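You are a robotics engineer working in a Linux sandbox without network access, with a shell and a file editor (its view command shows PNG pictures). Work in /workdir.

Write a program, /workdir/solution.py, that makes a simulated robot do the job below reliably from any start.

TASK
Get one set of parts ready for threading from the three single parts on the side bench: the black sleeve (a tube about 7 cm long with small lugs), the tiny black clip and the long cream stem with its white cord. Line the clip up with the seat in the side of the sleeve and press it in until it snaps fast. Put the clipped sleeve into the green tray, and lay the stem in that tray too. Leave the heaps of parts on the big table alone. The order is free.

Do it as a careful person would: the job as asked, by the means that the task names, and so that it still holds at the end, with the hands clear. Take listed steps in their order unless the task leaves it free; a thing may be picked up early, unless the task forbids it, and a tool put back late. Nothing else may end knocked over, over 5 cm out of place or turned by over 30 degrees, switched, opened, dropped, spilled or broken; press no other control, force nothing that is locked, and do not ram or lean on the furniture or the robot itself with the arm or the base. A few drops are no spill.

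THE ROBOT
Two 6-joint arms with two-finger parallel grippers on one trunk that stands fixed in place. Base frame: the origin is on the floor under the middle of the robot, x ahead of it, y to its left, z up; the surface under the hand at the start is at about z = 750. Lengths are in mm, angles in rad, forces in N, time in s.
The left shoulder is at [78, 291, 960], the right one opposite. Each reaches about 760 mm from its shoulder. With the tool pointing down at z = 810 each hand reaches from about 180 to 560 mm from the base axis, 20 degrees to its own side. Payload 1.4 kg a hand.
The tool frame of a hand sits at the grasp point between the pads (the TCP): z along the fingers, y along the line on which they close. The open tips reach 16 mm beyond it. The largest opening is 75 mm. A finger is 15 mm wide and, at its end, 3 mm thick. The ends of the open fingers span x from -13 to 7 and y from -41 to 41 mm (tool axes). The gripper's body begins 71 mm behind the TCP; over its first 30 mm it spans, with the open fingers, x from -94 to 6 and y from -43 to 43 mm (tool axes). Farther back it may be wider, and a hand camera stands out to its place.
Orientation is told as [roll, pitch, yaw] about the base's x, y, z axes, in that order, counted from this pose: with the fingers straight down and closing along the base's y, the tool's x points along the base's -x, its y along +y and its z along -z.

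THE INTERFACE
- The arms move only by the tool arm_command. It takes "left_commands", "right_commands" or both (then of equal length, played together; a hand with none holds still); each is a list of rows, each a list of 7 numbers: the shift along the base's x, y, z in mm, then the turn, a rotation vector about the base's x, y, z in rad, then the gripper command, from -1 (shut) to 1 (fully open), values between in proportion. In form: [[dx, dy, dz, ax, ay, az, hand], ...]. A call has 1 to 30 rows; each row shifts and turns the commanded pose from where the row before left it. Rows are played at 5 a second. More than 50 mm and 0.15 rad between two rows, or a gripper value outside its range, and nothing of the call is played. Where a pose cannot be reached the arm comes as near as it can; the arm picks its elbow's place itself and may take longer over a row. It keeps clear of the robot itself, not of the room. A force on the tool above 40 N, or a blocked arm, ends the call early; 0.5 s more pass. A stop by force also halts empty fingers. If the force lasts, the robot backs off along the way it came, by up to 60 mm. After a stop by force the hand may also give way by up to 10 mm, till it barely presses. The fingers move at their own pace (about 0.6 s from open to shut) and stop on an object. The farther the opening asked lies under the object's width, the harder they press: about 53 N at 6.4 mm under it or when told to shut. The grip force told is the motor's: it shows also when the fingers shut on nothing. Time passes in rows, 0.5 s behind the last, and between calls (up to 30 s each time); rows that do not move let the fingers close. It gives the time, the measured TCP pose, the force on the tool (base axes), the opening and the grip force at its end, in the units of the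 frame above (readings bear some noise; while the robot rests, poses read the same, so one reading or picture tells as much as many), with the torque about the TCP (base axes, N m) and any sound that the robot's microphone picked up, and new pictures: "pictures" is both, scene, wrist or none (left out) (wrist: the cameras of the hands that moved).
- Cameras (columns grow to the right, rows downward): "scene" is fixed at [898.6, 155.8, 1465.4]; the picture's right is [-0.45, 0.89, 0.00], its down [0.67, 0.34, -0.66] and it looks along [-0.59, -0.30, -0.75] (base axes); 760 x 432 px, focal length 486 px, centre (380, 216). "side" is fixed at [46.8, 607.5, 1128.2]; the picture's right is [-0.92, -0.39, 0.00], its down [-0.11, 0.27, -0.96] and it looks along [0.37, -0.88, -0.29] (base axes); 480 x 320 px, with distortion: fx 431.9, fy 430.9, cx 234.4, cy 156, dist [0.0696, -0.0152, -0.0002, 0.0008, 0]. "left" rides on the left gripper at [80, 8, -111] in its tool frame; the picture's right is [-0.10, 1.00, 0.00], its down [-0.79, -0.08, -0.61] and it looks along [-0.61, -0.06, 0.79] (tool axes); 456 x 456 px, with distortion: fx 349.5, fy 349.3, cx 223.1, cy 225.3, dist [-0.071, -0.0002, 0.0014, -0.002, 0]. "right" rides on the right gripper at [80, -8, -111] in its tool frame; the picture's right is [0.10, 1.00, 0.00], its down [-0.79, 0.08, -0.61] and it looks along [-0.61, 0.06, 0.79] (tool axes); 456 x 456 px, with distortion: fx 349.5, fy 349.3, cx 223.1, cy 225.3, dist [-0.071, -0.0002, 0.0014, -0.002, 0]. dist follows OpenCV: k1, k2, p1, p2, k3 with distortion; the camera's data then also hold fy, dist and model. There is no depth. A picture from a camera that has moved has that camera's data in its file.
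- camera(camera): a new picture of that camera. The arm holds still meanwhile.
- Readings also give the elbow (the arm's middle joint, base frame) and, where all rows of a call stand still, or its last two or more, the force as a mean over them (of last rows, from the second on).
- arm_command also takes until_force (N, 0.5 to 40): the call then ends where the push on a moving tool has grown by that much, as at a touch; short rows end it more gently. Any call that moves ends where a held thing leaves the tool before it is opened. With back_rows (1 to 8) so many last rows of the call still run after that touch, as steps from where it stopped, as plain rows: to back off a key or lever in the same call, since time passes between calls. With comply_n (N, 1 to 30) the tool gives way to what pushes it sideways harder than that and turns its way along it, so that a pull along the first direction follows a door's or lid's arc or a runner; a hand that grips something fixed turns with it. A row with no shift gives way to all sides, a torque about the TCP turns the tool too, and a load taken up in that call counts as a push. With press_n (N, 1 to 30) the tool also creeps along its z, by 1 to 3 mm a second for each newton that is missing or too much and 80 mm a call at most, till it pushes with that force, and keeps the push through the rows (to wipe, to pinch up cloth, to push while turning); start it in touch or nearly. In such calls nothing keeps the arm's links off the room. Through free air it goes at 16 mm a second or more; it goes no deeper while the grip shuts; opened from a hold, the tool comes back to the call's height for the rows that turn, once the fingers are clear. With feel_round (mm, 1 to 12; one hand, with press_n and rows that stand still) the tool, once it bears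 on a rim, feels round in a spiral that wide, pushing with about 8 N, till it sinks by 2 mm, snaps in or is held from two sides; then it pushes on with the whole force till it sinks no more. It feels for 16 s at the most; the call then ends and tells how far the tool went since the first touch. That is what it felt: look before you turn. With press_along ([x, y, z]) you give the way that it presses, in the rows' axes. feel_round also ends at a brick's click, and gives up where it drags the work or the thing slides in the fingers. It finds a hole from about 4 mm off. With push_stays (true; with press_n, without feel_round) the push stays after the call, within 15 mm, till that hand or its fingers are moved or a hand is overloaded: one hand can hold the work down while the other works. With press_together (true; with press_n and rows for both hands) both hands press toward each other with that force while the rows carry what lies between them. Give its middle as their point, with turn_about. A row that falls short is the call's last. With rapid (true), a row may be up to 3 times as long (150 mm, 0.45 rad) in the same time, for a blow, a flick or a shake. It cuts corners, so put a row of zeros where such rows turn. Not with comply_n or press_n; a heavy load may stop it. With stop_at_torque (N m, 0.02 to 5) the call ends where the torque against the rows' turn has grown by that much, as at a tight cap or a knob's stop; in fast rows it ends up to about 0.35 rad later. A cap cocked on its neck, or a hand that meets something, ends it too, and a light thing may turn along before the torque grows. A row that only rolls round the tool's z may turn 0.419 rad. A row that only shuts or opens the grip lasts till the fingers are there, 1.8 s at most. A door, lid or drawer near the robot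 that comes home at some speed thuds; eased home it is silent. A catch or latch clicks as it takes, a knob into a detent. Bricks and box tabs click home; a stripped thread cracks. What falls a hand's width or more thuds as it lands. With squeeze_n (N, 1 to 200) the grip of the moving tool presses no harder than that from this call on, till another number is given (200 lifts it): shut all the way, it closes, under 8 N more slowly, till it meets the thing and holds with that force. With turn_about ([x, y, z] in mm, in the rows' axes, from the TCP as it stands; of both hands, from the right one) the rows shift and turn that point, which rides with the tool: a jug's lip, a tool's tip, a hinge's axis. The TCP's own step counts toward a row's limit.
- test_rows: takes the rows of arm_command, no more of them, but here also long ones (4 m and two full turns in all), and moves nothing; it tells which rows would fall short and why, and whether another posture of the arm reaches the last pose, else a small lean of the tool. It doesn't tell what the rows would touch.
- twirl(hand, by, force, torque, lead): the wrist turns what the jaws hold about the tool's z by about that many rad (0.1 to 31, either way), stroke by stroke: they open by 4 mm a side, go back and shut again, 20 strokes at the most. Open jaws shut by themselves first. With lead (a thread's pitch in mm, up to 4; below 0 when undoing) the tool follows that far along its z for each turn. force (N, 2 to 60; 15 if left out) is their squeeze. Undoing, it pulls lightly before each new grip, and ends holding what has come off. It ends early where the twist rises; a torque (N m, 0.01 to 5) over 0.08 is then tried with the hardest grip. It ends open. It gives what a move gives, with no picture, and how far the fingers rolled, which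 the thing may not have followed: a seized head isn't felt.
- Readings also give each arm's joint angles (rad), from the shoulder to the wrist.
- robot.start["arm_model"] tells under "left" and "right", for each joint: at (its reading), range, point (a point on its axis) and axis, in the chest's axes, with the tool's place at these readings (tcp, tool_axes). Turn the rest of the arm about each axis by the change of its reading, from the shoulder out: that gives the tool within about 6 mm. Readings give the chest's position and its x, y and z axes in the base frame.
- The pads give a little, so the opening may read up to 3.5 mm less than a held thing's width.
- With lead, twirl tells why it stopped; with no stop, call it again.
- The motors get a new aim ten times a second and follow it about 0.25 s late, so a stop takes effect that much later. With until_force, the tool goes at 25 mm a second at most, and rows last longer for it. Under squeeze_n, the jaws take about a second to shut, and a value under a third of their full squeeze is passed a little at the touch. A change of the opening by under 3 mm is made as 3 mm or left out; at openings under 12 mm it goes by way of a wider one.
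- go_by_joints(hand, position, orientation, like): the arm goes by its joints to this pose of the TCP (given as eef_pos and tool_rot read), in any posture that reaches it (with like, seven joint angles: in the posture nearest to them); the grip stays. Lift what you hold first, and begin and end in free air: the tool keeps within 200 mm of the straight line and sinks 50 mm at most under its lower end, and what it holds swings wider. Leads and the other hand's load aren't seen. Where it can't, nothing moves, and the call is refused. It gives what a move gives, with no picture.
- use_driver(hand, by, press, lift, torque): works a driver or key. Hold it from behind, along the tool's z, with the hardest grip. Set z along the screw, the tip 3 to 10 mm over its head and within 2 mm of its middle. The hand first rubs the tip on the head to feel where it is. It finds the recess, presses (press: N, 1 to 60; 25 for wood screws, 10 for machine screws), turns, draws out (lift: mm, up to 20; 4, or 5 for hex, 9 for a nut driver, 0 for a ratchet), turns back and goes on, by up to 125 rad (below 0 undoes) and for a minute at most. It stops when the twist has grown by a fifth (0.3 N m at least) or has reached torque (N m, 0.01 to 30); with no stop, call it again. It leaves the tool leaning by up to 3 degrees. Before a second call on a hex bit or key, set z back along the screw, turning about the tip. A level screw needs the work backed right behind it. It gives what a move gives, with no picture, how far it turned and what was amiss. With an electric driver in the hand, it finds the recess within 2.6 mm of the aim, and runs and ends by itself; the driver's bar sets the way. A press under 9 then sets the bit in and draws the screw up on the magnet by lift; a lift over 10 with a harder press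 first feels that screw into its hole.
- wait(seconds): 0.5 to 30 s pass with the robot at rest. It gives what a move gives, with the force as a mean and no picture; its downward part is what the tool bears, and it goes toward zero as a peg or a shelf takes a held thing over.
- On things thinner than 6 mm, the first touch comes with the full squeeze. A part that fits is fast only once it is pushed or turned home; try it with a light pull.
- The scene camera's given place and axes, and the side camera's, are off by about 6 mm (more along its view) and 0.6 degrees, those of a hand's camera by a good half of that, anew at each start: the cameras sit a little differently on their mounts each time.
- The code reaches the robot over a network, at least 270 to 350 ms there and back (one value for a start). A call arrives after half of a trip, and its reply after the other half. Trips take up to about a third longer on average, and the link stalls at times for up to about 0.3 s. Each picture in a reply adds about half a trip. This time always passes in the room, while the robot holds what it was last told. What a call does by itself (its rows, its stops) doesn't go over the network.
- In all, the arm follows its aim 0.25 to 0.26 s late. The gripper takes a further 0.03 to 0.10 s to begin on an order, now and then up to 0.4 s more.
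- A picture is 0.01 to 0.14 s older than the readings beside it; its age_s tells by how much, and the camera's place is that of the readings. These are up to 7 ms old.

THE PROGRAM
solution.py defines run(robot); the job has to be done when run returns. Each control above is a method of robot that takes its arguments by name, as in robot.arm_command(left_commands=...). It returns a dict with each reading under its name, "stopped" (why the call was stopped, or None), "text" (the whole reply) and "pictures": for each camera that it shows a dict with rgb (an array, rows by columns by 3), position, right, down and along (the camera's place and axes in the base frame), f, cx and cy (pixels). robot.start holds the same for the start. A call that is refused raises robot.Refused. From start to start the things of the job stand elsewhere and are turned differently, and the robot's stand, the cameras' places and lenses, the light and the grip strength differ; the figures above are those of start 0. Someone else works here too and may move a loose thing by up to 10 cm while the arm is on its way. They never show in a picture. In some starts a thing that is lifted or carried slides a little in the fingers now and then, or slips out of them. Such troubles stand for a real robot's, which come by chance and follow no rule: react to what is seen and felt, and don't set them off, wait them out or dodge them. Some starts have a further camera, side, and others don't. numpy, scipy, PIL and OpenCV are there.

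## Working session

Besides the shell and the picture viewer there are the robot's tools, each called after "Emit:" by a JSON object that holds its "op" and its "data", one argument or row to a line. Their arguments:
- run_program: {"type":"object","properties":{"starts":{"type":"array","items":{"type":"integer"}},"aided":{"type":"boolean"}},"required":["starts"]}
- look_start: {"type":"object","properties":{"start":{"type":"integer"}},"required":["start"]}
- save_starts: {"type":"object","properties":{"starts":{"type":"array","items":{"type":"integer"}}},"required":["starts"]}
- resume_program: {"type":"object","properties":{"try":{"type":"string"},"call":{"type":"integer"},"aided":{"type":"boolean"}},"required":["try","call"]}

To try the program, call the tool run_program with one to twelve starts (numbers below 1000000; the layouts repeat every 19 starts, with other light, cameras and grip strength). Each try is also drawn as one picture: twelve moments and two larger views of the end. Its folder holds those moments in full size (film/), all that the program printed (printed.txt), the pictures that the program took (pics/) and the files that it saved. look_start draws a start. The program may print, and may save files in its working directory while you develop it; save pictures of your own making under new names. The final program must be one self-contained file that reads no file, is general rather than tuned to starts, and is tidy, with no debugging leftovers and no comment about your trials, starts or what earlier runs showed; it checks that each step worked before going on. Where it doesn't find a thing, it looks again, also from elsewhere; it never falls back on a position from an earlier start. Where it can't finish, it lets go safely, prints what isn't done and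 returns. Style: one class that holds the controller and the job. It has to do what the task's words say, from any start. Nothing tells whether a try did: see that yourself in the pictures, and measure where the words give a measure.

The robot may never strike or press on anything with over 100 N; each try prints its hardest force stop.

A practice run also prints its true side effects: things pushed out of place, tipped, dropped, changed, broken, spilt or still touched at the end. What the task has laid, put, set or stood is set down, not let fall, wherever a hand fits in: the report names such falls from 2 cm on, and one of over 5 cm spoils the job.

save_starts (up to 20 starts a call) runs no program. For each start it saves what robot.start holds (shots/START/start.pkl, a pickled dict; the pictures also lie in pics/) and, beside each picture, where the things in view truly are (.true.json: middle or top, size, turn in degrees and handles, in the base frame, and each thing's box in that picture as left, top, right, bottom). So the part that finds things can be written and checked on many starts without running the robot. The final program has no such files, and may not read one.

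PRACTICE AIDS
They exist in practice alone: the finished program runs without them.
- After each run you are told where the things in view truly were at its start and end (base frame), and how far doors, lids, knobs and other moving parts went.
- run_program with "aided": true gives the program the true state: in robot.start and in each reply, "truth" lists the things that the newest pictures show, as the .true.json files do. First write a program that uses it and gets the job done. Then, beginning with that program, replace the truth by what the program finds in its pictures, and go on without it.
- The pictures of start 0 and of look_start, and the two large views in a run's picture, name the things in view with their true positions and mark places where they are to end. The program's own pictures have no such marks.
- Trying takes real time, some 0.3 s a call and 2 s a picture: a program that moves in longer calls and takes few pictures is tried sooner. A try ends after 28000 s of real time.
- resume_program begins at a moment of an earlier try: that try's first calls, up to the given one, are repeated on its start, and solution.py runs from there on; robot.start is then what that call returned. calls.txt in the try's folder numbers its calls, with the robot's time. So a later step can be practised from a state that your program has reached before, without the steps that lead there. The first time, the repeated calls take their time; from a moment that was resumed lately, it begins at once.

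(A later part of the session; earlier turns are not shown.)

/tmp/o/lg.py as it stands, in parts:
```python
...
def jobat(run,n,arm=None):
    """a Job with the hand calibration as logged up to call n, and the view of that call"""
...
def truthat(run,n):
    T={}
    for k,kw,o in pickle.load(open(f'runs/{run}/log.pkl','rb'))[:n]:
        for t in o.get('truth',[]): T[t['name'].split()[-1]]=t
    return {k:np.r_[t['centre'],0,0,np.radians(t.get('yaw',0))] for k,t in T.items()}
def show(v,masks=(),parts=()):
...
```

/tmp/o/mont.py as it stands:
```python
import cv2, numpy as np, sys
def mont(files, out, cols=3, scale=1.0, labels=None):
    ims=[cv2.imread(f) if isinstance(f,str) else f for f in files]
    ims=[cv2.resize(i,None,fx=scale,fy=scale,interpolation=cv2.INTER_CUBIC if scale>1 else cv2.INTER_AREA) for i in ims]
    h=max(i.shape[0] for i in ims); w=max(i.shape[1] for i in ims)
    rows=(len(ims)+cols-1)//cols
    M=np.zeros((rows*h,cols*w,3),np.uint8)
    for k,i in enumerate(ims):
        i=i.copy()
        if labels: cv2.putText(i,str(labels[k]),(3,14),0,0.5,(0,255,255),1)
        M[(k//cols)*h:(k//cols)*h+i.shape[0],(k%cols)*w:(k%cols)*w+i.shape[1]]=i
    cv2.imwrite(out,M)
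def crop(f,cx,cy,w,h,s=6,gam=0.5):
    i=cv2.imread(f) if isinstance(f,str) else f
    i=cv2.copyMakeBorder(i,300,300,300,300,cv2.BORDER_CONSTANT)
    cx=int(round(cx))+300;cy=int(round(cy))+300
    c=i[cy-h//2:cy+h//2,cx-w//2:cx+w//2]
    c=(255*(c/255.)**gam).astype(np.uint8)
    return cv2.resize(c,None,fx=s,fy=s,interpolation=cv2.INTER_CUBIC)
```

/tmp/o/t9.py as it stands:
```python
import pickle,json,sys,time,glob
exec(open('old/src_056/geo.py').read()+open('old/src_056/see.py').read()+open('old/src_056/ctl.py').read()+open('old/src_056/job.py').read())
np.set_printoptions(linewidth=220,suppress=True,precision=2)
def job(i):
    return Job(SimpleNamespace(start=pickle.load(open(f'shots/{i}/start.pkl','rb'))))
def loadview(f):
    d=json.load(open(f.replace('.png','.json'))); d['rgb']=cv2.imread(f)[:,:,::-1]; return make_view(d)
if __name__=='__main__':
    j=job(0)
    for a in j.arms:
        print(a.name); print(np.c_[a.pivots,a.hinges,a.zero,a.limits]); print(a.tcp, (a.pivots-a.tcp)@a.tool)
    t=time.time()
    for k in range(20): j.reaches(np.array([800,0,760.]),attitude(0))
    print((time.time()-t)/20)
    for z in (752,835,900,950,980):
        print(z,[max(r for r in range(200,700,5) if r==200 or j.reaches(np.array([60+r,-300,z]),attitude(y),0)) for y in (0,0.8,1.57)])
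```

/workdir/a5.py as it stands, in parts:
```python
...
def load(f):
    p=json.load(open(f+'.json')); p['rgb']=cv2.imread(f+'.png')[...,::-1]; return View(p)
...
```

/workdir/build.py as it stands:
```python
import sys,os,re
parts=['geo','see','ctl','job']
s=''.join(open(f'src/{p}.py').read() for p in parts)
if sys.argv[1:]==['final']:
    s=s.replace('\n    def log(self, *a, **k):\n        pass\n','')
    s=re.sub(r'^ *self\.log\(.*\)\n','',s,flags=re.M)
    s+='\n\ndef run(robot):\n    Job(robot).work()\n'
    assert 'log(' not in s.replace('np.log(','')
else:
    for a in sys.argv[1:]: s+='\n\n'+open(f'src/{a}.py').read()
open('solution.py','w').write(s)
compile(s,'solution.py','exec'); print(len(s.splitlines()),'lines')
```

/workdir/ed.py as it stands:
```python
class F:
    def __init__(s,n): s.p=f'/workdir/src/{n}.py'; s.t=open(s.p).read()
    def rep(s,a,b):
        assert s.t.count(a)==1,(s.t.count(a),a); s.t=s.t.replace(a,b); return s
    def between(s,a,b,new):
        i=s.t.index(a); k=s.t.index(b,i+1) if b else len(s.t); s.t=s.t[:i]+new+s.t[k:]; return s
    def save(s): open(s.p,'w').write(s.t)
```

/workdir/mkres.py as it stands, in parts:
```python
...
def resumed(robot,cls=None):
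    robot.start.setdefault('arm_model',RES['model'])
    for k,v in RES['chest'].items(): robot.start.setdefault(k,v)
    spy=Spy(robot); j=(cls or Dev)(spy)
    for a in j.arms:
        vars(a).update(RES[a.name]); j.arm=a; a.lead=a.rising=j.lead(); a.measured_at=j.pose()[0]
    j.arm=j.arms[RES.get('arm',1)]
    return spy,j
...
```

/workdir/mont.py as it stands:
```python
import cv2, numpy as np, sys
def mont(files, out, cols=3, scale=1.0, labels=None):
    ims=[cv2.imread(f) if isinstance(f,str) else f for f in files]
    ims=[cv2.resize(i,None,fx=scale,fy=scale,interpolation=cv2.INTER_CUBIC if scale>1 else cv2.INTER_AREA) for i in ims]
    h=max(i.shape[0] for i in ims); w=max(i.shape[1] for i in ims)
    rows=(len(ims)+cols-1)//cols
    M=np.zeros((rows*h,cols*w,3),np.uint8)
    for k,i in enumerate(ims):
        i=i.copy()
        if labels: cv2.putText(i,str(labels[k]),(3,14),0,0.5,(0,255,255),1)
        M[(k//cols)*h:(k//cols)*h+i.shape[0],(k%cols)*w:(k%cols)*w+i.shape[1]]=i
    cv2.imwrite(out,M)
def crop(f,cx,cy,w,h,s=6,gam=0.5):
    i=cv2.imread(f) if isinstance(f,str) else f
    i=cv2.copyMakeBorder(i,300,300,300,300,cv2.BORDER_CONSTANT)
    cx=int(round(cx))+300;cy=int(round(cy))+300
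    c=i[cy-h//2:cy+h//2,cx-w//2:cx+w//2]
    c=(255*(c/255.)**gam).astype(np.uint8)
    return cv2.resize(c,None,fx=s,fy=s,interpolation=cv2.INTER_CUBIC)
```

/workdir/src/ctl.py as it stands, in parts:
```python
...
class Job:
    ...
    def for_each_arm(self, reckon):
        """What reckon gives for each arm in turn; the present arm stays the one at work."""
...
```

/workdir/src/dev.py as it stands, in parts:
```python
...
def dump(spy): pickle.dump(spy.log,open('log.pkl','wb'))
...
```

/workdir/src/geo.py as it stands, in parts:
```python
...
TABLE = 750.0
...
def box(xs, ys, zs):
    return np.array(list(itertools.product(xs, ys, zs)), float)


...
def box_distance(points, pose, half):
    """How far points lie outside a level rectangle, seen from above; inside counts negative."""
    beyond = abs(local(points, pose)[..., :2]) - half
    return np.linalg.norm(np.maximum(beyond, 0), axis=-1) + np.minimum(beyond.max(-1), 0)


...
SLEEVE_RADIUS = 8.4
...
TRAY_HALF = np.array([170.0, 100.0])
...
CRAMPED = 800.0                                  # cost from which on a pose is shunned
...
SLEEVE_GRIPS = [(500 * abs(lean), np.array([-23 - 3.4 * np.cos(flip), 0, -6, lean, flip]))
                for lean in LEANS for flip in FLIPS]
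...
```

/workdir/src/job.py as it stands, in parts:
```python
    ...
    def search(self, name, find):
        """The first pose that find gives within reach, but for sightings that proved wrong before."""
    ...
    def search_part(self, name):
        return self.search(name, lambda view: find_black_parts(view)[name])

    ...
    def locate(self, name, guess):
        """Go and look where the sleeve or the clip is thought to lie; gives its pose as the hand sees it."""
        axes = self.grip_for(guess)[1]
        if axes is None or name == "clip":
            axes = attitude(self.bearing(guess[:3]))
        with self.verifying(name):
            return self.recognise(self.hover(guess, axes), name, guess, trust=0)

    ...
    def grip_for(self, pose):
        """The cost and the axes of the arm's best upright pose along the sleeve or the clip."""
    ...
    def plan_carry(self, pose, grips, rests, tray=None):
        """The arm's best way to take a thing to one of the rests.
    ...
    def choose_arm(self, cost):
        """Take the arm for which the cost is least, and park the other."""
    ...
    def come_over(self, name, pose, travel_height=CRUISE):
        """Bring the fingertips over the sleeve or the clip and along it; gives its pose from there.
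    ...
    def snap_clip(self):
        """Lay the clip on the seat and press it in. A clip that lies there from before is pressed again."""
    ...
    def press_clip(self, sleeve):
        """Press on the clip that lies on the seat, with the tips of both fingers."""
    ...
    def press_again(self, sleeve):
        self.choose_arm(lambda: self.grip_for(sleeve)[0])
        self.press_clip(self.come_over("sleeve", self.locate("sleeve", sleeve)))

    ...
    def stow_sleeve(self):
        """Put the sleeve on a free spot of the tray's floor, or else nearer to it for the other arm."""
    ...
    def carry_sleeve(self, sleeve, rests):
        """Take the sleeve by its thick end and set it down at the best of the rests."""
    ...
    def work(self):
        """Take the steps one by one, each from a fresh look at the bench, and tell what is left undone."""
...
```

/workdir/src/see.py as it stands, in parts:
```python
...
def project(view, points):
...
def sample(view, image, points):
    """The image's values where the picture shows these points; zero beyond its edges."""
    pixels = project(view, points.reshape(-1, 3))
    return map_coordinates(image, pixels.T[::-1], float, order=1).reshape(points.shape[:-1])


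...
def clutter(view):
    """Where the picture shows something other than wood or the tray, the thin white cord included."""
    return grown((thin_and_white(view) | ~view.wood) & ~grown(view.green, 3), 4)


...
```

```bash
cd /workdir && cat > t40.py <<'EOF'
import pickle,json,glob,numpy as np
for i in range(19):
    t=json.load(open(f'shots/{i}/pics/000_scene.true.json'))
    t=t if isinstance(t,list) else t.get('things',t)
    print(i,[(x['name'].split()[-1],np.round(x.get('centre',x.get('middle')))[:2].tolist(),round(x.get('yaw',0))) for x in t if x['name'].split()[-1] in('sleeve','clip','tray','stem')])
EOF
python3 t40.py
```

```text
0 [('sleeve', [294.0, -32.0], -39), ('tray', [575.0, -173.0], 2), ('stem', [439.0, -74.0], 10), ('clip', [330.0, 70.0], 180)]
1 [('sleeve', [269.0, 5.0], 11), ('tray', [525.0, -173.0], 2), ('stem', [389.0, -74.0], 10), ('clip', [280.0, 70.0], 180)]
2 [('sleeve', [418.0, 144.0], -70), ('tray', [525.0, -123.0], 2), ('stem', [389.0, -24.0], 10), ('clip', [280.0, 120.0], 180)]
3 [('sleeve', [334.0, 154.0], 30), ('tray', [525.0, -123.0], 2), ('stem', [389.0, -24.0], 10), ('clip', [280.0, 120.0], 180)]
4 [('sleeve', [432.0, 133.0], 14), ('tray', [575.0, -123.0], 2), ('stem', [439.0, -24.0], 10), ('clip', [330.0, 120.0], 180)]
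5 [('sleeve', [394.0, 142.0], -62), ('tray', [525.0, -173.0], 2), ('stem', [389.0, -74.0], 10), ('clip', [280.0, 70.0], 180)]
6 [('sleeve', [256.0, -53.0], 83), ('tray', [520.0, -176.0], 3), ('stem', [383.0, -76.0], 7), ('clip', [280.0, 70.0], 180)]
7 [('sleeve', [367.0, -20.0], -142), ('tray', [623.0, 125.0], 92), ('stem', [524.0, -11.0], 100), ('clip', [380.0, -120.0], -90)]
8 [('sleeve', [400.0, 204.0], 168), ('tray', [575.0, -73.0], 2), ('stem', [439.0, 26.0], 10), ('clip', [330.0, 170.0], 180)]
9 [('sleeve', [288.0, -89.0], -64), ('tray', [575.0, -223.0], 2), ('stem', [439.0, -124.0], 10), ('clip', [330.0, 20.0], 180)]
10 [('sleeve', [265.0, -5.0], 52), ('tray', [525.0, -173.0], 2), ('stem', [389.0, -74.0], 10), ('clip', [280.0, 70.0], 180)]
11 [('sleeve', [382.0, -16.0], 28), ('tray', [623.0, 126.0], 92), ('stem', [524.0, -11.0], 100), ('clip', [380.0, -120.0], -90)]
12 [('sleeve', [420.0, 150.0], 7), ('tray', [575.0, -73.0], 2), ('stem', [439.0, 26.0], 10), ('clip', [330.0, 170.0], 180)]
13 [('sleeve', [384.0, 51.0], -85), ('tray', [525.0, -173.0], 2), ('stem', [389.0, -74.0], 10), ('clip', [280.0, 70.0], 180)]
14 [('sleeve', [332.0, 80.0], -102), ('tray', [525.0, -173.0], 2), ('stem', [389.0, -74.0], 10), ('clip', [280.0, 70.0], 180)]
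15 [('sleeve', [439.0, 100.0], 50), ('tray', [525.0, -123.0], 2), ('stem', [389.0, -24.0], 10), ('clip', [280.0, 120.0], 180)]
16 [('sleeve', [365.0, 0.0], -71), ('tray', [623.0, 125.0], 92), ('stem', [524.0, -11.0], 100), ('clip', [380.0, -120.0], -90)]
17 [('sleeve', [316.0, -96.0], 17), ('tray', [623.0, 125.0], 92), ('stem', [524.0, -11.0], 100), ('clip', [380.0, -120.0], -90)]
18 [('sleeve', [427.0, 92.0], -139), ('tray', [525.0, -173.0], 2), ('stem', [389.0, -74.0], 10), ('clip', [280.0, 70.0], 180)]
```

```bash
cd /workdir && cat mkres.py src/res.py src/x9.py src/x10.py src/x6.py src/dev.py; grep -n "" runs/062_start172/calls.txt | sed -n 218,230p | cut -c1-160
```

```text
"""state of the job at a call of a logged run, as source text for a resume experiment"""
from lg import *
import re
def state(run,n):
    log=pickle.load(open(f'runs/{run}/log.pkl','rb')); i=int(run.split('start')[1])
    k=max(m for m in range(1,n+1) if log[m-1][0]=='camera'); j,_=jobat(run,k)
    out={}
    first=next(c[2] for c in log if c[0]=='arm_command')
    st=pickle.load(open(f'shots/{i}/start.pkl','rb'))
    for a in j.arms:
        j.arm=a; j.state=st; aim=j.read_pose(); grip=1
        for c in log[:n]:
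            rows=c[1].get(a.name+'_commands')
            if rows:
                for r in rows: aim=(aim[0]+r[:3],turn(r[3:6])@aim[1]); grip=r[6]
                if c[2]['stopped'] or 'out of reach' in c[2]['text']: j.state=c[2]; aim=j.read_pose()
        out[a.name]=dict(aim=aim,grip=grip,tilt=a.tilt,fingers=a.fingers)
    for l in open(f'runs/{run}/more.txt'):
        m=re.match(r'\[(\d+)\] (\w) (?:track|recognise) sleeve \[([^\]]*)\] \[([^\]]*)\]',l)
        if m and int(m[1])<=n: out['sleeve']=np.r_[np.array(m[3].split(),float),np.radians(np.array(m[4].split(),float))]; out['arm']='lr'.index(m[2])
    out['model']=st['arm_model']; out['chest']={k:st[k] for k in('chest position','chest axes')}
    return out
if __name__=='__main__':
    import sys,base64
    s=state(sys.argv[1],int(sys.argv[2]))
    open('src/res.py','w').write('import base64\nRES=pickle.loads(base64.b64decode(%r))\n'%base64.b64encode(pickle.dumps(s))+'''
def resumed(robot,cls=None):
    robot.start.setdefault('arm_model',RES['model'])
    for k,v in RES['chest'].items(): robot.start.setdefault(k,v)
    spy=Spy(robot); j=(cls or Dev)(spy)
    for a in j.arms:
        vars(a).update(RES[a.name]); j.arm=a; a.lead=a.rising=j.lead(); a.measured_at=j.pose()[0]
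    j.arm=j.arms[RES.get('arm',1)]
    return spy,j
''')
    print({k:v for k,v in s.items() if k not in('model',)})
import base64
RES=pickle.loads(base64.b64decode(b'gASVNAoAAAAAAAB9lCiMBGxlZnSUfZQojANhaW2UjBZudW1weS5fY29yZS5tdWx0aWFycmF5lIwMX3JlY29uc3RydWN0lJOUjAVudW1weZSMB25kYXJyYXmUk5RLAIWUQwFilIeUUpQoSwFLA4WUaAeMBWR0eXBllJOUjAJmOJSJiIeUUpQoSwOMATyUTk5OSv////9K/////0sAdJRiiUMYzMzMzMxsakCamZmZmcFyQAAAAAAA4I1AlHSUYmgGaAlLAIWUaAuHlFKUKEsBSwNLA4aUaBOJQ0ihYbn////vvzMm+4V9EvE+0uh1s6z0/L5k8ULhixLxPqTZ6f///+8/PiMt9yG7376X+oE8pPT8Pr2qBo2du9++KKrH////77+UdJRihpSMBGdyaXCURz/wAAAAAAAAjAR0aWx0lGgGaAlLAIWUaAuHlFKUKEsBSwOFlGgTiUMYAAAAAAAAAAAAAAAAAAAAAAAAAAAAAAAAlHSUYowHZmluZ2Vyc5RoBmgJSwCFlGgLh5RSlChLAUsDhZRoE4lDGAAAAAAAAAAAAAAAAAAAAAAAAAAAAAAAAJR0lGJ1jAVyaWdodJR9lChoA2gGaAlLAIWUaAuHlFKUKEsBSwOFlGgTiUMYQDMzMzMLeUCamZmZmTlxwJaZmZmZlYhAlHSUYmgGaAlLAIWUaAuHlFKUKEsBSwNLA4aUaBOJQ0hbsWumzcWsP3WepQxn6O+/TndbEaAUqj8cAHXLBvPvv884pty+qqy/S62m4Hhpdj8as9W0rlRlv8CLPuBaMqq/zsGdAz7177+UdJRihpRoH0e/8AAAAAAAAGggaAZoCUsAhZRoC4eUUpQoSwFLA4WUaBOJQxi2dUDjYgV5P2NHMCHNnKs/kYFfaVrgpr+UdJRiaCdoBmgJSwCFlGgLh5RSlChLAUsDhZRoE4lDGGZmZmZmZuY/AAAAAAAAAADXo3A9CtfrP5R0lGJ1jAVtb2RlbJR9lCiMBGxlZnSUfZQojAJhdJRdlChHP+MiaAnUlRhHP9hIlMRHww1HAAAAAAAAAABHP/l6ol2NedFHP/KXBP9DQZ5HP/kFaB7NSqFHP+L70nPVurJljAVyYW5nZZRdlChdlChHwASqKxcE/0NHQAgnxaxHG0hlXZQoR7/4kwFkhA4XR0AAedXko4MnZV2UKEcAAAAAAAAAAEcAAAAAAAAAAGVdlChHP6HfuTibUgBHQAhvRJEpiJBlXZQoR7/4kwFkhA4XRz/4kwFkhA4XZV2UKEc/od+5OJtSAEdACNqASWZ7X2VdlChHwAB51eSjgydHQAB51eSjgydlZYwFcG9pbnSUXZQoXZQoR0BOAAAAAAAAR0BywAAAAAAAR8BEczMzMzMzZV2UKEdAUyAAAAAAAEdAcgszMzMzM0cAAAAAAAAAAGVdlChHQFMgAAAAAABHQHILMzMzMzNHAAAAAAAAAABlXZQoR0BjqZmZmZmaR0BtNmZmZmZmR0BupmZmZmZmZV2UKEdAdrGZmZmZmkdAV2AAAAAAAEdAaZmZmZmZmmVdlChHQHjEzMzMzM1HQFHAAAAAAABHQGBjMzMzMzNlXZQoR0B2uzMzMzMzR0BXMzMzMzMzR0BX4AAAAAAAZWWMBGF4aXOUXZQoXZQoRwAAAAAAAAAARwAAAAAAAAAAR7/wAAAAAAAAZV2UKEc/4gNG3F1jiEc/6nKwIMSbpkcAAAAAAAAAAGVdlChHAAAAAAAAAABHAAAAAAAAAABHAAAAAAAAAABlXZQoRz/iA0bcXWOIRz/qcrAgxJumRwAAAAAAAAAAZV2UKEc/4gNG3F1jiEc/6nKwIMSbpkcAAAAAAAAAAGVdlChHP+pysCDEm6ZHv+IDRtxdY4hHP4At4A0bcXZlXZQoR79lTJhfBvaURz+FGCqZML4ORz/v/y5I6KceZWWMBnNsaWRlc5RdlCiJiYmJiYmJZYwDdGNwlF2UKEdAdAAAAAAAAEdAVuzMzMzMzUfAQczMzMzMzWWMCXRvb2xfYXhlc5RdlChdlChHv/AAAAAAAABHP3OpKjBVMmFHv2YeT3Zf2K5lXZQoRz9zqSowVTJhRz/v/y5I6KceR7+FGCqZML4OZV2UKEc/ZUyYXwb2lEe/hRgqmTC+Dke/7/8uSOinHmVldYwFcmlnaHSUfZQoaE1dlChHP7S7GvOhTOxHP9xT4tYjjaRHAAAAAAAAAABHP/geeWfK6nRHP/L5p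rULDyhHP/j+PRzBAOdHP7SN4qwyIpJlaE9dlChdlChHwASqKxcE/0NHQAgnxaxHG0hlXZQoR7/4kwFkhA4XR0AAedXko4MnZV2UKEcAAAAAAAAAAEcAAAAAAAAAAGVdlChHP6HfuTibUgBHQAhvRJEpiJBlXZQoR7/4kwFkhA4XRz/4kwFkhA4XZV2UKEc/od+5OJtSAEdACNqASWZ7X2VdlChHwAB51eSjgydHQAB51eSjgydlZWhYXZQoXZQoR0BOAAAAAAAAR8BywAAAAAAAR8BEczMzMzMzZV2UKEdAU/mZmZmZmkfAcqZmZmZmZkcAAAAAAAAAAGVdlChHQFP5mZmZmZpHwHKmZmZmZmZHAAAAAAAAAABlXZQoR0BoEzMzMzMzR8ByEzMzMzMzR0Bt0zMzMzMzZV2UKEdAe5mZmZmZmkfAcNAAAAAAAEdAaXMzMzMzM2VdlChHQH4WZmZmZmZHwHCczMzMzM1HQGA5mZmZmZplXZQoR0B7ozMzMzMzR8BwyzMzMzMzR0BXkzMzMzMzZWVoYV2UKF2UKEcAAAAAAAAAAEcAAAAAAAAAAEc/8AAAAAAAAGVdlChHv7S13MY/FBJHP+/k92X9ittHAAAAAAAAAABlXZQoRwAAAAAAAAAARwAAAAAAAAAARwAAAAAAAAAAZV2UKEe/tLXcxj8UEkc/7+T3Zf2K20cAAAAAAAAAAGVdlChHv7S13MY/FBJHP+/k92X9ittHAAAAAAAAAABlXZQoR7/v5Pdl/YrbR7+0tdzGPxQSR7928AaNuLrHZV2UKEc/dBIFvAGjbkc/gtdzGPxQSEe/7/8uSOinHmVlaGpdlCiJiYmJiYmJZWhsXZQoR0B47MzMzMzNR8BwuAAAAAAAR8BCczMzMzMzZWhuXZQoXZQoR7/wAAAAAAAAR79G8AaNuLrHR790EgW8AaNuZV2UKEe/RvAGjbi6x0c/8AAAAAAAAEc/gtdzGPxQSGVdlChHP3QSBbwBo25HP4LXcxj8UEhHv+//Lkjopx5lZXV1jAVjaGVzdJR9lCiMDmNoZXN0IHBvc2l0aW9ulF2UKEcAAAAAAAAAAEc/uZmZmZmZmkdAjgAAAAAAAGWMCmNoZXN0IGF4ZXOUXZQoXZQoRz/wAAAAAAAARwAAAAAAAAAARwAAAAAAAAAAZV2UKEcAAAAAAAAAAEc/8AAAAAAAAEcAAAAAAAAAAGVdlChHAAAAAAAAAABHAAAAAAAAAABHP/AAAAAAAABlZXV1Lg=='))

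def resumed(robot,cls=None):
    robot.start.setdefault('arm_model',RES['model'])
    for k,v in RES['chest'].items(): robot.start.setdefault(k,v)
    spy=Spy(robot); j=(cls or Dev)(spy)
    for a in j.arms:
        vars(a).update(RES[a.name]); j.arm=a; a.lead=a.rising=j.lead(); a.measured_at=j.pose()[0]
    j.arm=j.arms[RES.get('arm',1)]
    return spy,j
GAP,DX,DY=3,0,1.8
def run(robot):
    spy,j=resumed(robot)
    try:
        log=j.log
        def lg(tag,*a,**k):
            if tag=='push': print('push',a[0],a[1],rel(spy))
            elif tag=='seat' and a[0]: print('seat',a[1],rel(spy))
            elif tag=='after': print('after',a[0],rel(spy))
            else: log(tag,*a,**k)
        j.log=lg
        j.move(j.pose()[0]+10*UP); j.arm.rising=j.arm.lead; j.move(j.pose()[0]-10*UP)
        sleeve=j.line_up(RES['sleeve'],np.array([-1.5+DX,DY,1.8]),(0.7,0.6))
        j.hold((j.arm.lead + j.arm.rising) / 2); j.set_gap(25); j.rise(12); j.log('after','open')
        j.press_clip(sleeve)
    except Setback as e: print(e)
    except Exception: traceback.print_exc()
    print('END',GAP,DX,DY,j.sounds,rel(spy))
    dump(spy)
LIFT,STEP=22,10
def run(robot):
    spy,j=resumed(robot)
    def where():
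        s,t=spy.truth['stem'],spy.truth['tray']
        d=(np.array(s['centre'])-t['centre'])@turn(np.radians(t['yaw'])*UP)
        return f"{d} {s['yaw']-t['yaw']:.0f} tray {t['centre']} {t['yaw']:.0f} {t['tilt']} F{j.reading('force')}"
    try:
        j.overview(); tip,axes=j.pose(); print(where())
        for k in range(24):
            goal=tip+((24,98,0) if k%2==0 else (0,0,0))+LIFT*UP
            j.move(goal,axes,step=STEP); a=where()
            j.move(goal,axes,step=STEP); print(k,a[:24],"|",where()[:62])
    except Setback as e: print(e)
    except Exception: traceback.print_exc()
    dump(spy)
def run(robot):
    spy=Spy(robot); j=Dev(spy)
    try: j.work()
    except Exception: traceback.print_exc()
    dump(spy)
import pickle, traceback
np.set_printoptions(linewidth=200, suppress=True, precision=1)
def say(*a):
    print(*a); open('more.txt','a').write(' '.join(map(str,a))+'\n')
class Spy:
    def __init__(s, robot):
        s.r=robot; s.start=robot.start; s.Refused=robot.Refused; s.log=[]; s.n=0; s.truth={}; s.job=None; s.note(robot.start)
    def note(s,o):
        for t in o.get('truth',[]):
            n=t['name'].split()[-1]; old=s.truth.get(n); s.truth[n]=t
            if old and n in('tray','sleeve','clip','stem') and s.job and s.job.arm.grip>-1 and np.linalg.norm(np.subtract(t['centre'],old['centre']))>12: say(f'  [{s.n}] MOVED',n,old['centre'],t['centre'])
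    def __getattr__(s,k):
        f=getattr(s.r,k)
        def g(**kw):
            o=f(**kw); s.n+=1; s.note(o)
            s.log.append((k,kw,{a:b for a,b in o.items() if a not in('arm_model','pictures')}))
            for l in o['text'].split('\n'):
                if k!='camera' and l and not l.startswith(('left_','right_','chest','clock','left joints','right joints')): say(f'  [{s.n}]',l[:200])
            return o
        return g
def tr(spy,*names):
    return ' '.join(f"{n}:{np.array(t['centre']).astype(int)} y{t.get('yaw',0):.0f} t{t.get('tilt',0)}" for n in names for t in [spy.truth.get(n)] if t)
def drawfit(view,parts,s=3):
    a,b,bl,n=outline(view,parts,2.5); C=np.vstack(parts); P=project(view,C[a]*(1-bl)+C[b]*bl)
    c=project(view,C).mean(0); w=int(max(45,abs(project(view,C)-c).max()+15)); x0,y0=int(max(c[0]-w,0)),int(max(c[1]-w,0))
    im=(255*(view.rgb/255)**0.6).astype(np.uint8)[y0:y0+2*w,x0:x0+2*w,::-1]
    if not im.size: return np.zeros((10,10,3),np.uint8)
    s=400/(2*w); im=cv2.resize(im,None,fx=s,fy=s,interpolation=cv2.INTER_CUBIC)
    for p in P: cv2.circle(im,tuple(((p-(x0,y0)+0.5)*s-0.5).round().astype(int).tolist()),1,(0,255,0),-1)
    return im
class Dev(Job):
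    def let_go(s):
        import sys; open('more.txt','a').write(f'[{s.robot.n}] SETBACK {sys.exc_info()[1]}\n'); print(f'   at [{s.robot.n}]'); super().let_go()
    def __init__(s,spy):
        super().__init__(spy); spy.job=s
    def log(s,tag,*a,pose=None,score=None,view=None):
        spy=s.robot; out=[f'[{spy.n}]',s.arm.name[0],tag]+[np.array2string(np.array(x),precision=2 if tag in('hand',) else 1).replace('\n','') if isinstance(x,(np.ndarray,list)) else (f'{x:.2f}' if isinstance(x,float) else str(x)) for x in a]
        if pose is not None:
            out+=[str(pose[:3]),str(np.degrees(pose[3:])),f'{score:.2f}']
            if view is not None: cv2.imwrite(f'fit_{spy.n:03d}_{tag}.jpg',drawfit(view,placed(SLEEVE if a[0]=='sleeve' else CLIP,pose)))
        if tag in('seat','shut','in hand','press','after'): out.append(rel(spy))
        open('more.txt','a').write(' '.join(out)+'\n')
        if tag in s.shown: print(*out)
    shown=()
def dump(spy): pickle.dump(spy.log,open('log.pkl','wb'))
def rel(spy):
    c,s=spy.truth.get('clip'),spy.truth.get('sleeve')
    if not c or not s: return ''
    d=(np.array(c['centre'])-s['centre'])@turn(np.radians(s['yaw'])*UP)
    return f"| true {d} dy{(c['yaw']-s['yaw']+90)%360-90:.0f} t{c['tilt']},{s['tilt']} S{s['centre'][0]:.0f},{s['centre'][1]:.0f}"
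218:218 330.4 s arm_command
219:219 331.5 s arm_command
220:220 333.5 s arm_command
221:221 335.3 s arm_command
222:222 336.8 s arm_command
223:223 338.0 s arm_command
224:224 340.5 s arm_command
225:225 340.9 s camera
226:226 341.5 s camera
227:227 342.2 s camera
228:228 345.1 s arm_command
229:229 347.4 s arm_command
230:230 347.9 s camera
```

```bash
cd /workdir && cat > e70.py <<'EOF'
from ed import F
F('job').between('    def snap_clip(self):','        if all(self.for_each_arm(lambda: self.grip_for(sleeve)[0] > CRAMPED','''    def snap_clip(self):
        """Lay the clip on the seat and press it in; a sleeve that lies too cramped for that is moved first."""
        try:
            clip = self.search_part("clip")
        except Setback:
            return self.regain_clip()
        sleeve = self.search_part("sleeve")
''').between('    def press_again(self, sleeve):','    def stow_sleeve(self):','''    def regain_clip(self):
        """A clip that is not to be seen lies on the seat from before, or else close against the sleeve."""
        sleeve, seated = self.search_part("sleeve"), self.clip_was_seated
        if not seated:
            return self.carry_sleeve(sleeve, self.places_on_table(sleeve))
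        self.choose_arm(lambda: self.grip_for(sleeve)[0])
        sleeve = self.come_over("sleeve", self.locate("sleeve", sleeve))
        self.clip_was_seated = False
        self.press_clip(sleeve)

    def places_on_table(self, near):
        """Poses for the sleeve on bare wood clear of the trunk and the tray: near a pose, but not upon it."""
        bare, around = ~clutter(self.view), box(range(-50, 51, 10), range(-50, 51, 10), (0,))
        spots = box(range(300, 421, 40), range(-200, 201, 40), (TABLE + SLEEVE_RADIUS,))
        return [(2000 + 3 * way, np.r_[spot, 0, 0, yaw])
                for spot, way in zip(spots, np.linalg.norm(spots[:, :2] - near[:2], axis=1))
                if way > 85 and box_distance(spot, self.tray, TRAY_HALF) > 120
                and sample(self.view, bare, spot + around).all()
                for yaw in np.arange(4) * np.pi / 2]

''').rep('''        sleeve, seated = self.search_part("sleeve"), self.clip_was_seated
        if not seated:
''','''        sleeve = self.search_part("sleeve")
        if not self.clip_was_seated:
''').save()
EOF
python3 e70.py && python3 build.py dev x6 && cat > t41.py <<'EOF'
"""free spots for the sleeve at the time of snap_clip, in logged runs"""
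from lg import *
import re,sys
for run in sorted(glob.glob('runs/062_*')+glob.glob('runs/057_*')):
    run=run[5:]; L=open(f'runs/{run}/more.txt').read()
    m=re.search(r'\[(\d+)\] \w search tray 0 \[([^\]]*)\]\n.*\n\[(\d+)\] \w search sleeve 0 \[([^\]]*)\]\n\[\d+\] \w search clip \d \[([^\]]*)\]',L)
    if not m: print(run,'none'); continue
    j,v=jobat(run,int(m[3])); j.view=v; j.tray=np.array(m[2].split(),float); T=truthat(run,int(m[3])); j.tray[5]=T['tray'][5]+np.pi/2
    clip=np.array(m[5].split(),float); sl=np.array(m[4].split(),float)
    P=j.places_on_table(clip)
    cs=j.for_each_arm(lambda:j.plan_carry(sl,SLEEVE_GRIPS,P,j.tray))
    p=min(cs,key=lambda p:p.cost)
    print(run,int(run.split('start')[1])%19,len(P)//4,len(j.places_on_table(sl))//4,'clip',clip[:2],'rest',None if p.rest is None else p.rest[[0,1,5]].round(1),
      None if p.rest is None else np.round(j.for_each_arm(lambda:max(j.grip_for(p.rest)[0],j.grip_for(clip)[0]))),'now',np.round(j.for_each_arm(lambda:max(j.grip_for(sl)[0],j.grip_for(clip)[0]))))
EOF
head -12 t9.py; python3 t41.py
```

```text
1529 lines
import pickle,json,sys,time,glob
exec(open('src/geo.py').read()+open('src/see.py').read()+open('src/ctl.py').read()+open('src/job.py').read())
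np.set_printoptions(linewidth=220,suppress=True,precision=2)
def job(i):
    return Job(SimpleNamespace(start=pickle.load(open(f'shots/{i}/start.pkl','rb'))))
def loadview(f):
    d=json.load(open(f.replace('.png','.json'))); d['rgb']=cv2.imread(f)[:,:,::-1]; return make_view(d)
if __name__=='__main__':
    j=job(0)
    for a in j.arms:
        print(a.name); print(np.c_[a.pivots,a.hinges,a.zero,a.limits]); print(a.tcp, (a.pivots-a.tcp)@a.tool)
    t=time.time()
057_start159 7 1 5 clip [ 372.7 -107.6] rest [ 300.  -160.     4.7] [ inf 396.] now [652. 453.]
057_start160 8 13 14 clip [334.8 163.5] rest [300.   80.    3.1] [367.  inf] now [390.  inf]
057_start161 9 7 13 clip [331.4  16.8] rest [300.  120.    3.1] [431. 641.] now [537. 460.]
057_start162 10 8 8 clip [268.6  86.7] rest [300. 200.   0.] [337.  inf] now [548. 479.]
057_start163 11 3 10 clip [ 382.2 -127.8] rest [ 300.  -160.     4.7] [ inf 400.] now [ inf 455.]
057_start164 12 14 18 clip [328.6 168.3] rest [300.   80.    3.1] [368.  inf] now [429.  inf]
057_start165 13 10 14 clip [282.3  63.1] rest [300.  160.    3.1] [366.  inf] now [454. 607.]
057_start166 14 9 9 clip [279.   63.7] rest [300.  200.    3.1] [ 363. 1256.] now [392. 596.]
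057_start167 15 1 1 clip [273.6 117.2] rest None None now [459.  inf]
057_start168 16 0 0 clip [ 375.7 -105.9] rest None None now [ inf 479.]
057_start169 17 0 2 clip [ 386.2 -118.8] rest None None now [ inf 406.]
057_start170 18 10 12 clip [281.2  60.8] rest [300.  160.    1.6] [379.  inf] now [472.  inf]
062_start160 8 13 14 clip [332.8 162.5] rest [300.   80.    3.1] [367.  inf] now [389.  inf]
062_start171 0 10 11 clip [344.8  75.6] rest [300.  200.    3.1] [400.  inf] now [447. 538.]
062_start172 1 5 5 clip [272.2  78.4] rest [300.  200.    3.1] [346.  inf] now [1190. 1218.]
062_start173 2 2 3 clip [274.1 123. ] rest [300.  -80.    3.1] [491. 559.] now [424.  inf]
062_start174 3 0 0 clip [259.8 117. ] rest None None now [1124.   inf]
062_start175 4 13 21 clip [341.1 121.8] rest [300.  200.    3.1] [367.  inf] now [456.  inf]
062_start176 5 2 4 clip [267.5  72.2] rest [300.  160.    1.6] [361.  inf] now [405.  inf]
062_start177 6 0 0 clip [272.1  42.3] rest None None now [1241.  443.]
062_start178 7 1 1 clip [ 381.8 -119.6] rest [ 300.  -200.     3.1] [ inf 406.] now [726. 451.]
062_start179 8 14 18 clip [325.5 171.1] rest [300.   80.    3.1] [367.  inf] now [382.  inf]
062_start180 9 6 6 clip [312.6  26.6] rest [300.  120.    3.1] [412. 641.] now [468. 648.]
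062_start181 10 4 4 clip [267.4  59.4] rest [300. 200.   0.] [358.  inf] now [649. 456.]
```

```bash
cd /workdir && cat > t42.py <<'EOF'
from lg import *
import re,sys
ims=[]
for run in ['057_start167','057_start168','062_start174','062_start177','062_start178','062_start176']:
    L=open(f'runs/{run}/more.txt').read()
    m=re.search(r'\[(\d+)\] \w search tray 0 \[([^\]]*)\]\n.*\n\[(\d+)\] \w search sleeve 0 \[([^\]]*)\]\n\[\d+\] \w search clip \d \[([^\]]*)\]',L)
    j,v=jobat(run,int(m[3]))
    im=show(v,[clutter(v)])
    for q in project(v,box(range(300, 421, 40), range(-200, 201, 40), (758,))): cv2.circle(im,tuple(q.round().astype(int).tolist()),2,(255,0,0),-1)
    ims.append(im)
cv2.imwrite('v/a.png',np.vstack([np.hstack(ims[i:i+2]) for i in (0,2,4)]))
EOF
python3 t42.py
```

```text
(no output)
```

View /workdir/v/a.png

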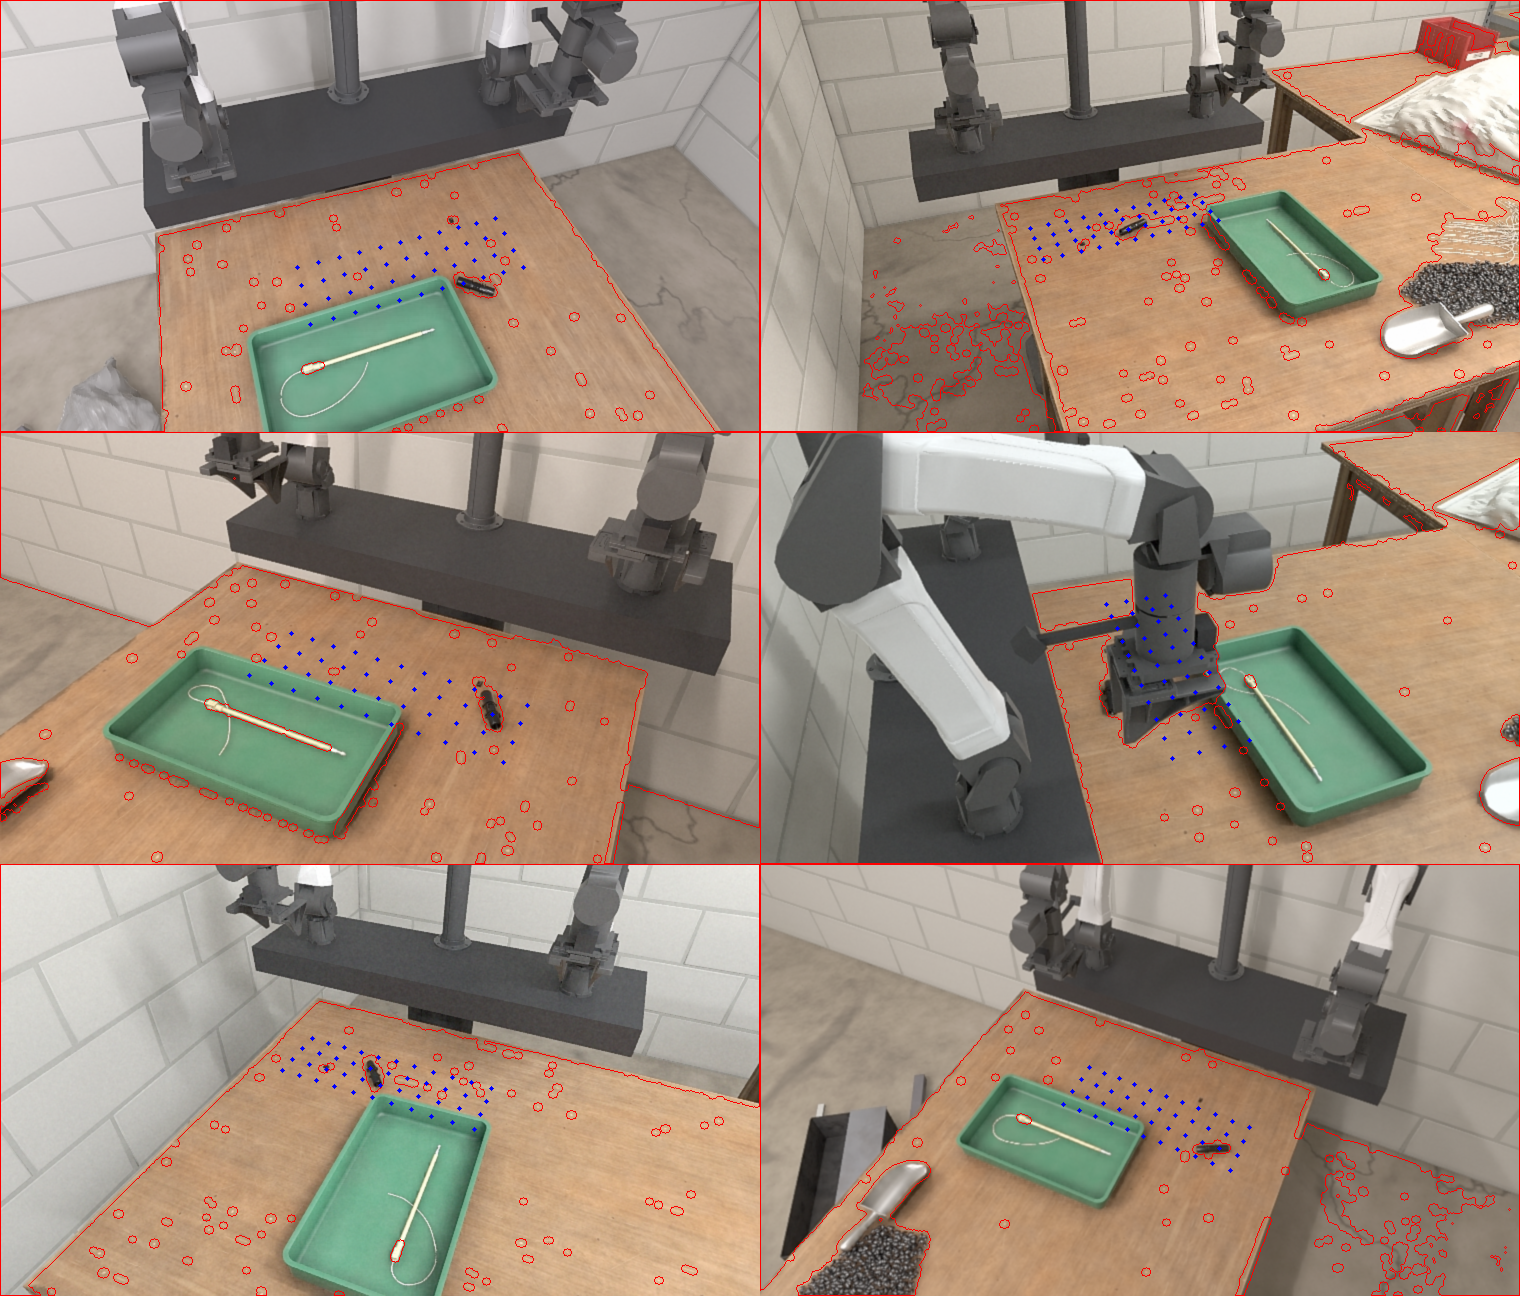

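```bash
cd /workdir && cat > e71.py <<'EOF'
from ed import F
F('job').between('    def places_on_table(self, near):','    def stow_sleeve(self):','''    def places_on_table(self, near):
        """Poses for the sleeve on bare wood between the arms, with costs: near a given pose, but not upon it."""
        around, places = box(range(-60, 61, 10), range(-60, 61, 10), (-SLEEVE_RADIUS,)), []
        for spot in box(range(300, 421, 40), range(-200, 201, 40), (TABLE + SLEEVE_RADIUS,)):
            way, bare = np.linalg.norm(spot[:2] - near[:2]), sample(self.view, self.view.wood, spot + around).mean()
            if way > 85 and box_distance(spot, self.tray, TRAY_HALF) > 100:
                cost = 2000 + 3 * way + abs(spot[1]) + 6000 * (1 - bare)
                places += [(cost, np.r_[spot, 0, 0, yaw]) for yaw in np.arange(4) * np.pi / 2]
        return places

''').save()
EOF
python3 e71.py && python3 build.py dev x6 && python3 t41.py
```

```text
1529 lines
057_start159 7 18 22 clip [ 372.7 -107.6] rest [ 300.  -160.     4.7] [ inf 396.] now [652. 453.]
057_start160 8 24 28 clip [334.8 163.5] rest [300.   80.    3.1] [367.  inf] now [390.  inf]
057_start161 9 22 25 clip [331.4  16.8] rest [340. -80.   0.] [565. 460.] now [537. 460.]
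057_start162 10 19 21 clip [268.6  86.7] rest [340.  40.   0.] [423. 483.] now [548. 479.]
057_start163 11 17 22 clip [ 382.2 -127.8] rest [ 300.  -160.     4.7] [ inf 400.] now [ inf 455.]
057_start164 12 17 20 clip [328.6 168.3] rest [300.   80.    3.1] [368.  inf] now [429.  inf]
057_start165 13 16 18 clip [282.3  63.1] rest [300.  -40.    1.6] [457. 470.] now [454. 607.]
057_start166 14 16 14 clip [279.   63.7] rest [300.  -40.    1.6] [457. 468.] now [392. 596.]
057_start167 15 12 16 clip [273.6 117.2] rest [300. 200.   0.] [320.  inf] now [459.  inf]
057_start168 16 18 19 clip [ 375.7 -105.9] rest [ 300. -160.    0.] [ inf 410.] now [ inf 479.]
057_start169 17 20 19 clip [ 386.2 -118.8] rest [ 300.  -120.     4.7] [ inf 406.] now [ inf 406.]
057_start170 18 16 19 clip [281.2  60.8] rest [300.  160.    1.6] [379.  inf] now [472.  inf]
062_start160 8 19 23 clip [332.8 162.5] rest [300.   80.    3.1] [367.  inf] now [389.  inf]
062_start171 0 24 27 clip [344.8  75.6] rest [300.    0.    1.6] [427. 538.] now [447. 538.]
062_start172 1 15 17 clip [272.2  78.4] rest [300.  160.    1.6] [346.  inf] now [1190. 1218.]
062_start173 2 12 12 clip [274.1 123. ] rest [300.   40.    3.1] [395. 559.] now [424.  inf]
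062_start174 3 14 9 clip [259.8 117. ] rest [300.   40.    3.1] [1124. 1308.] now [1124.   inf]
062_start175 4 20 26 clip [341.1 121.8] rest [300.   40.    3.1] [396. 628.] now [456.  inf]
062_start176 5 16 10 clip [267.5  72.2] rest [300.  160.    1.6] [361.  inf] now [405.  inf]
062_start177 6 16 18 clip [272.1  42.3] rest [ 300.  -200.     1.6] [ inf 443.] now [1241.  443.]
062_start178 7 19 22 clip [ 381.8 -119.6] rest [ 300.  -160.     4.7] [ inf 406.] now [726. 451.]
062_start179 8 17 20 clip [325.5 171.1] rest [300.   80.    3.1] [367.  inf] now [382.  inf]
062_start180 9 22 24 clip [312.6  26.6] rest [340. -80.   0.] [565. 456.] now [468. 648.]
062_start181 10 18 19 clip [267.4  59.4] rest [340.  120.    4.7] [374.  inf] now [649. 456.]
```

Emit:
{"op": "save_starts", "data": {
  "starts": [172]
}}

```text
shots/172: start.pkl, pics/000_scene.true.json, pics/000_right.true.json, pics/000_left.true.json, pics/000_side.true.json
```

```bash
cd /workdir && python3 mkres.py 062_start172 224 >/dev/null && cat > src/x11.py <<'EOF'
def run(robot):
    spy,j=resumed(robot); j.stowed={'stem'}
    try: j.work()
    except Exception: traceback.print_exc()
    dump(spy)
EOF
python3 build.py dev res x11
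```

```text
1542 lines
```

Emit:
{"op": "resume_program", "data": {
  "try": "062_start172",
  "call": 224,
  "aided": true
}}

```text
start 172: the program ran to its end; ended at 582 s after 157 calls; force stops 0; side effects: none; picture: runs/064_start172/film.png
truly, at the start (base frame, mm): spare black sleeve middle [269.0, 5.0, 758.0], turned 11.0 degrees; green tray middle [525.0, -173.0, 776.0], turned 2.0 degrees; spare stem middle [389.0, -74.0, 754.0], turned 10.0 degrees; loose clip middle [280.0, 70.0, 752.0], turned 180.0 degrees; stem's tied cord middle [289.0, -191.0, 752.0]
truly, at the end (base frame, mm): spare black sleeve middle [536.0, -143.0, 762.0], turned -43.0 degrees; green tray middle [520.0, -179.0, 772.0], turned 1.0 degrees; spare stem middle [493.0, -172.0, 759.0], turned 90.0 degrees; stem's tied cord middle [533.0, -250.0, 756.0]; loose clip middle [537.0, -144.0, 771.0], turned 139.0 degrees
truly, parts that move: white tip turns from 0 (shut) to 90 (open) degrees: -1.2 at the start, -1.2 to -1.2 on the way, -1.2 at the end
  [114] heard: snap
Done.
```

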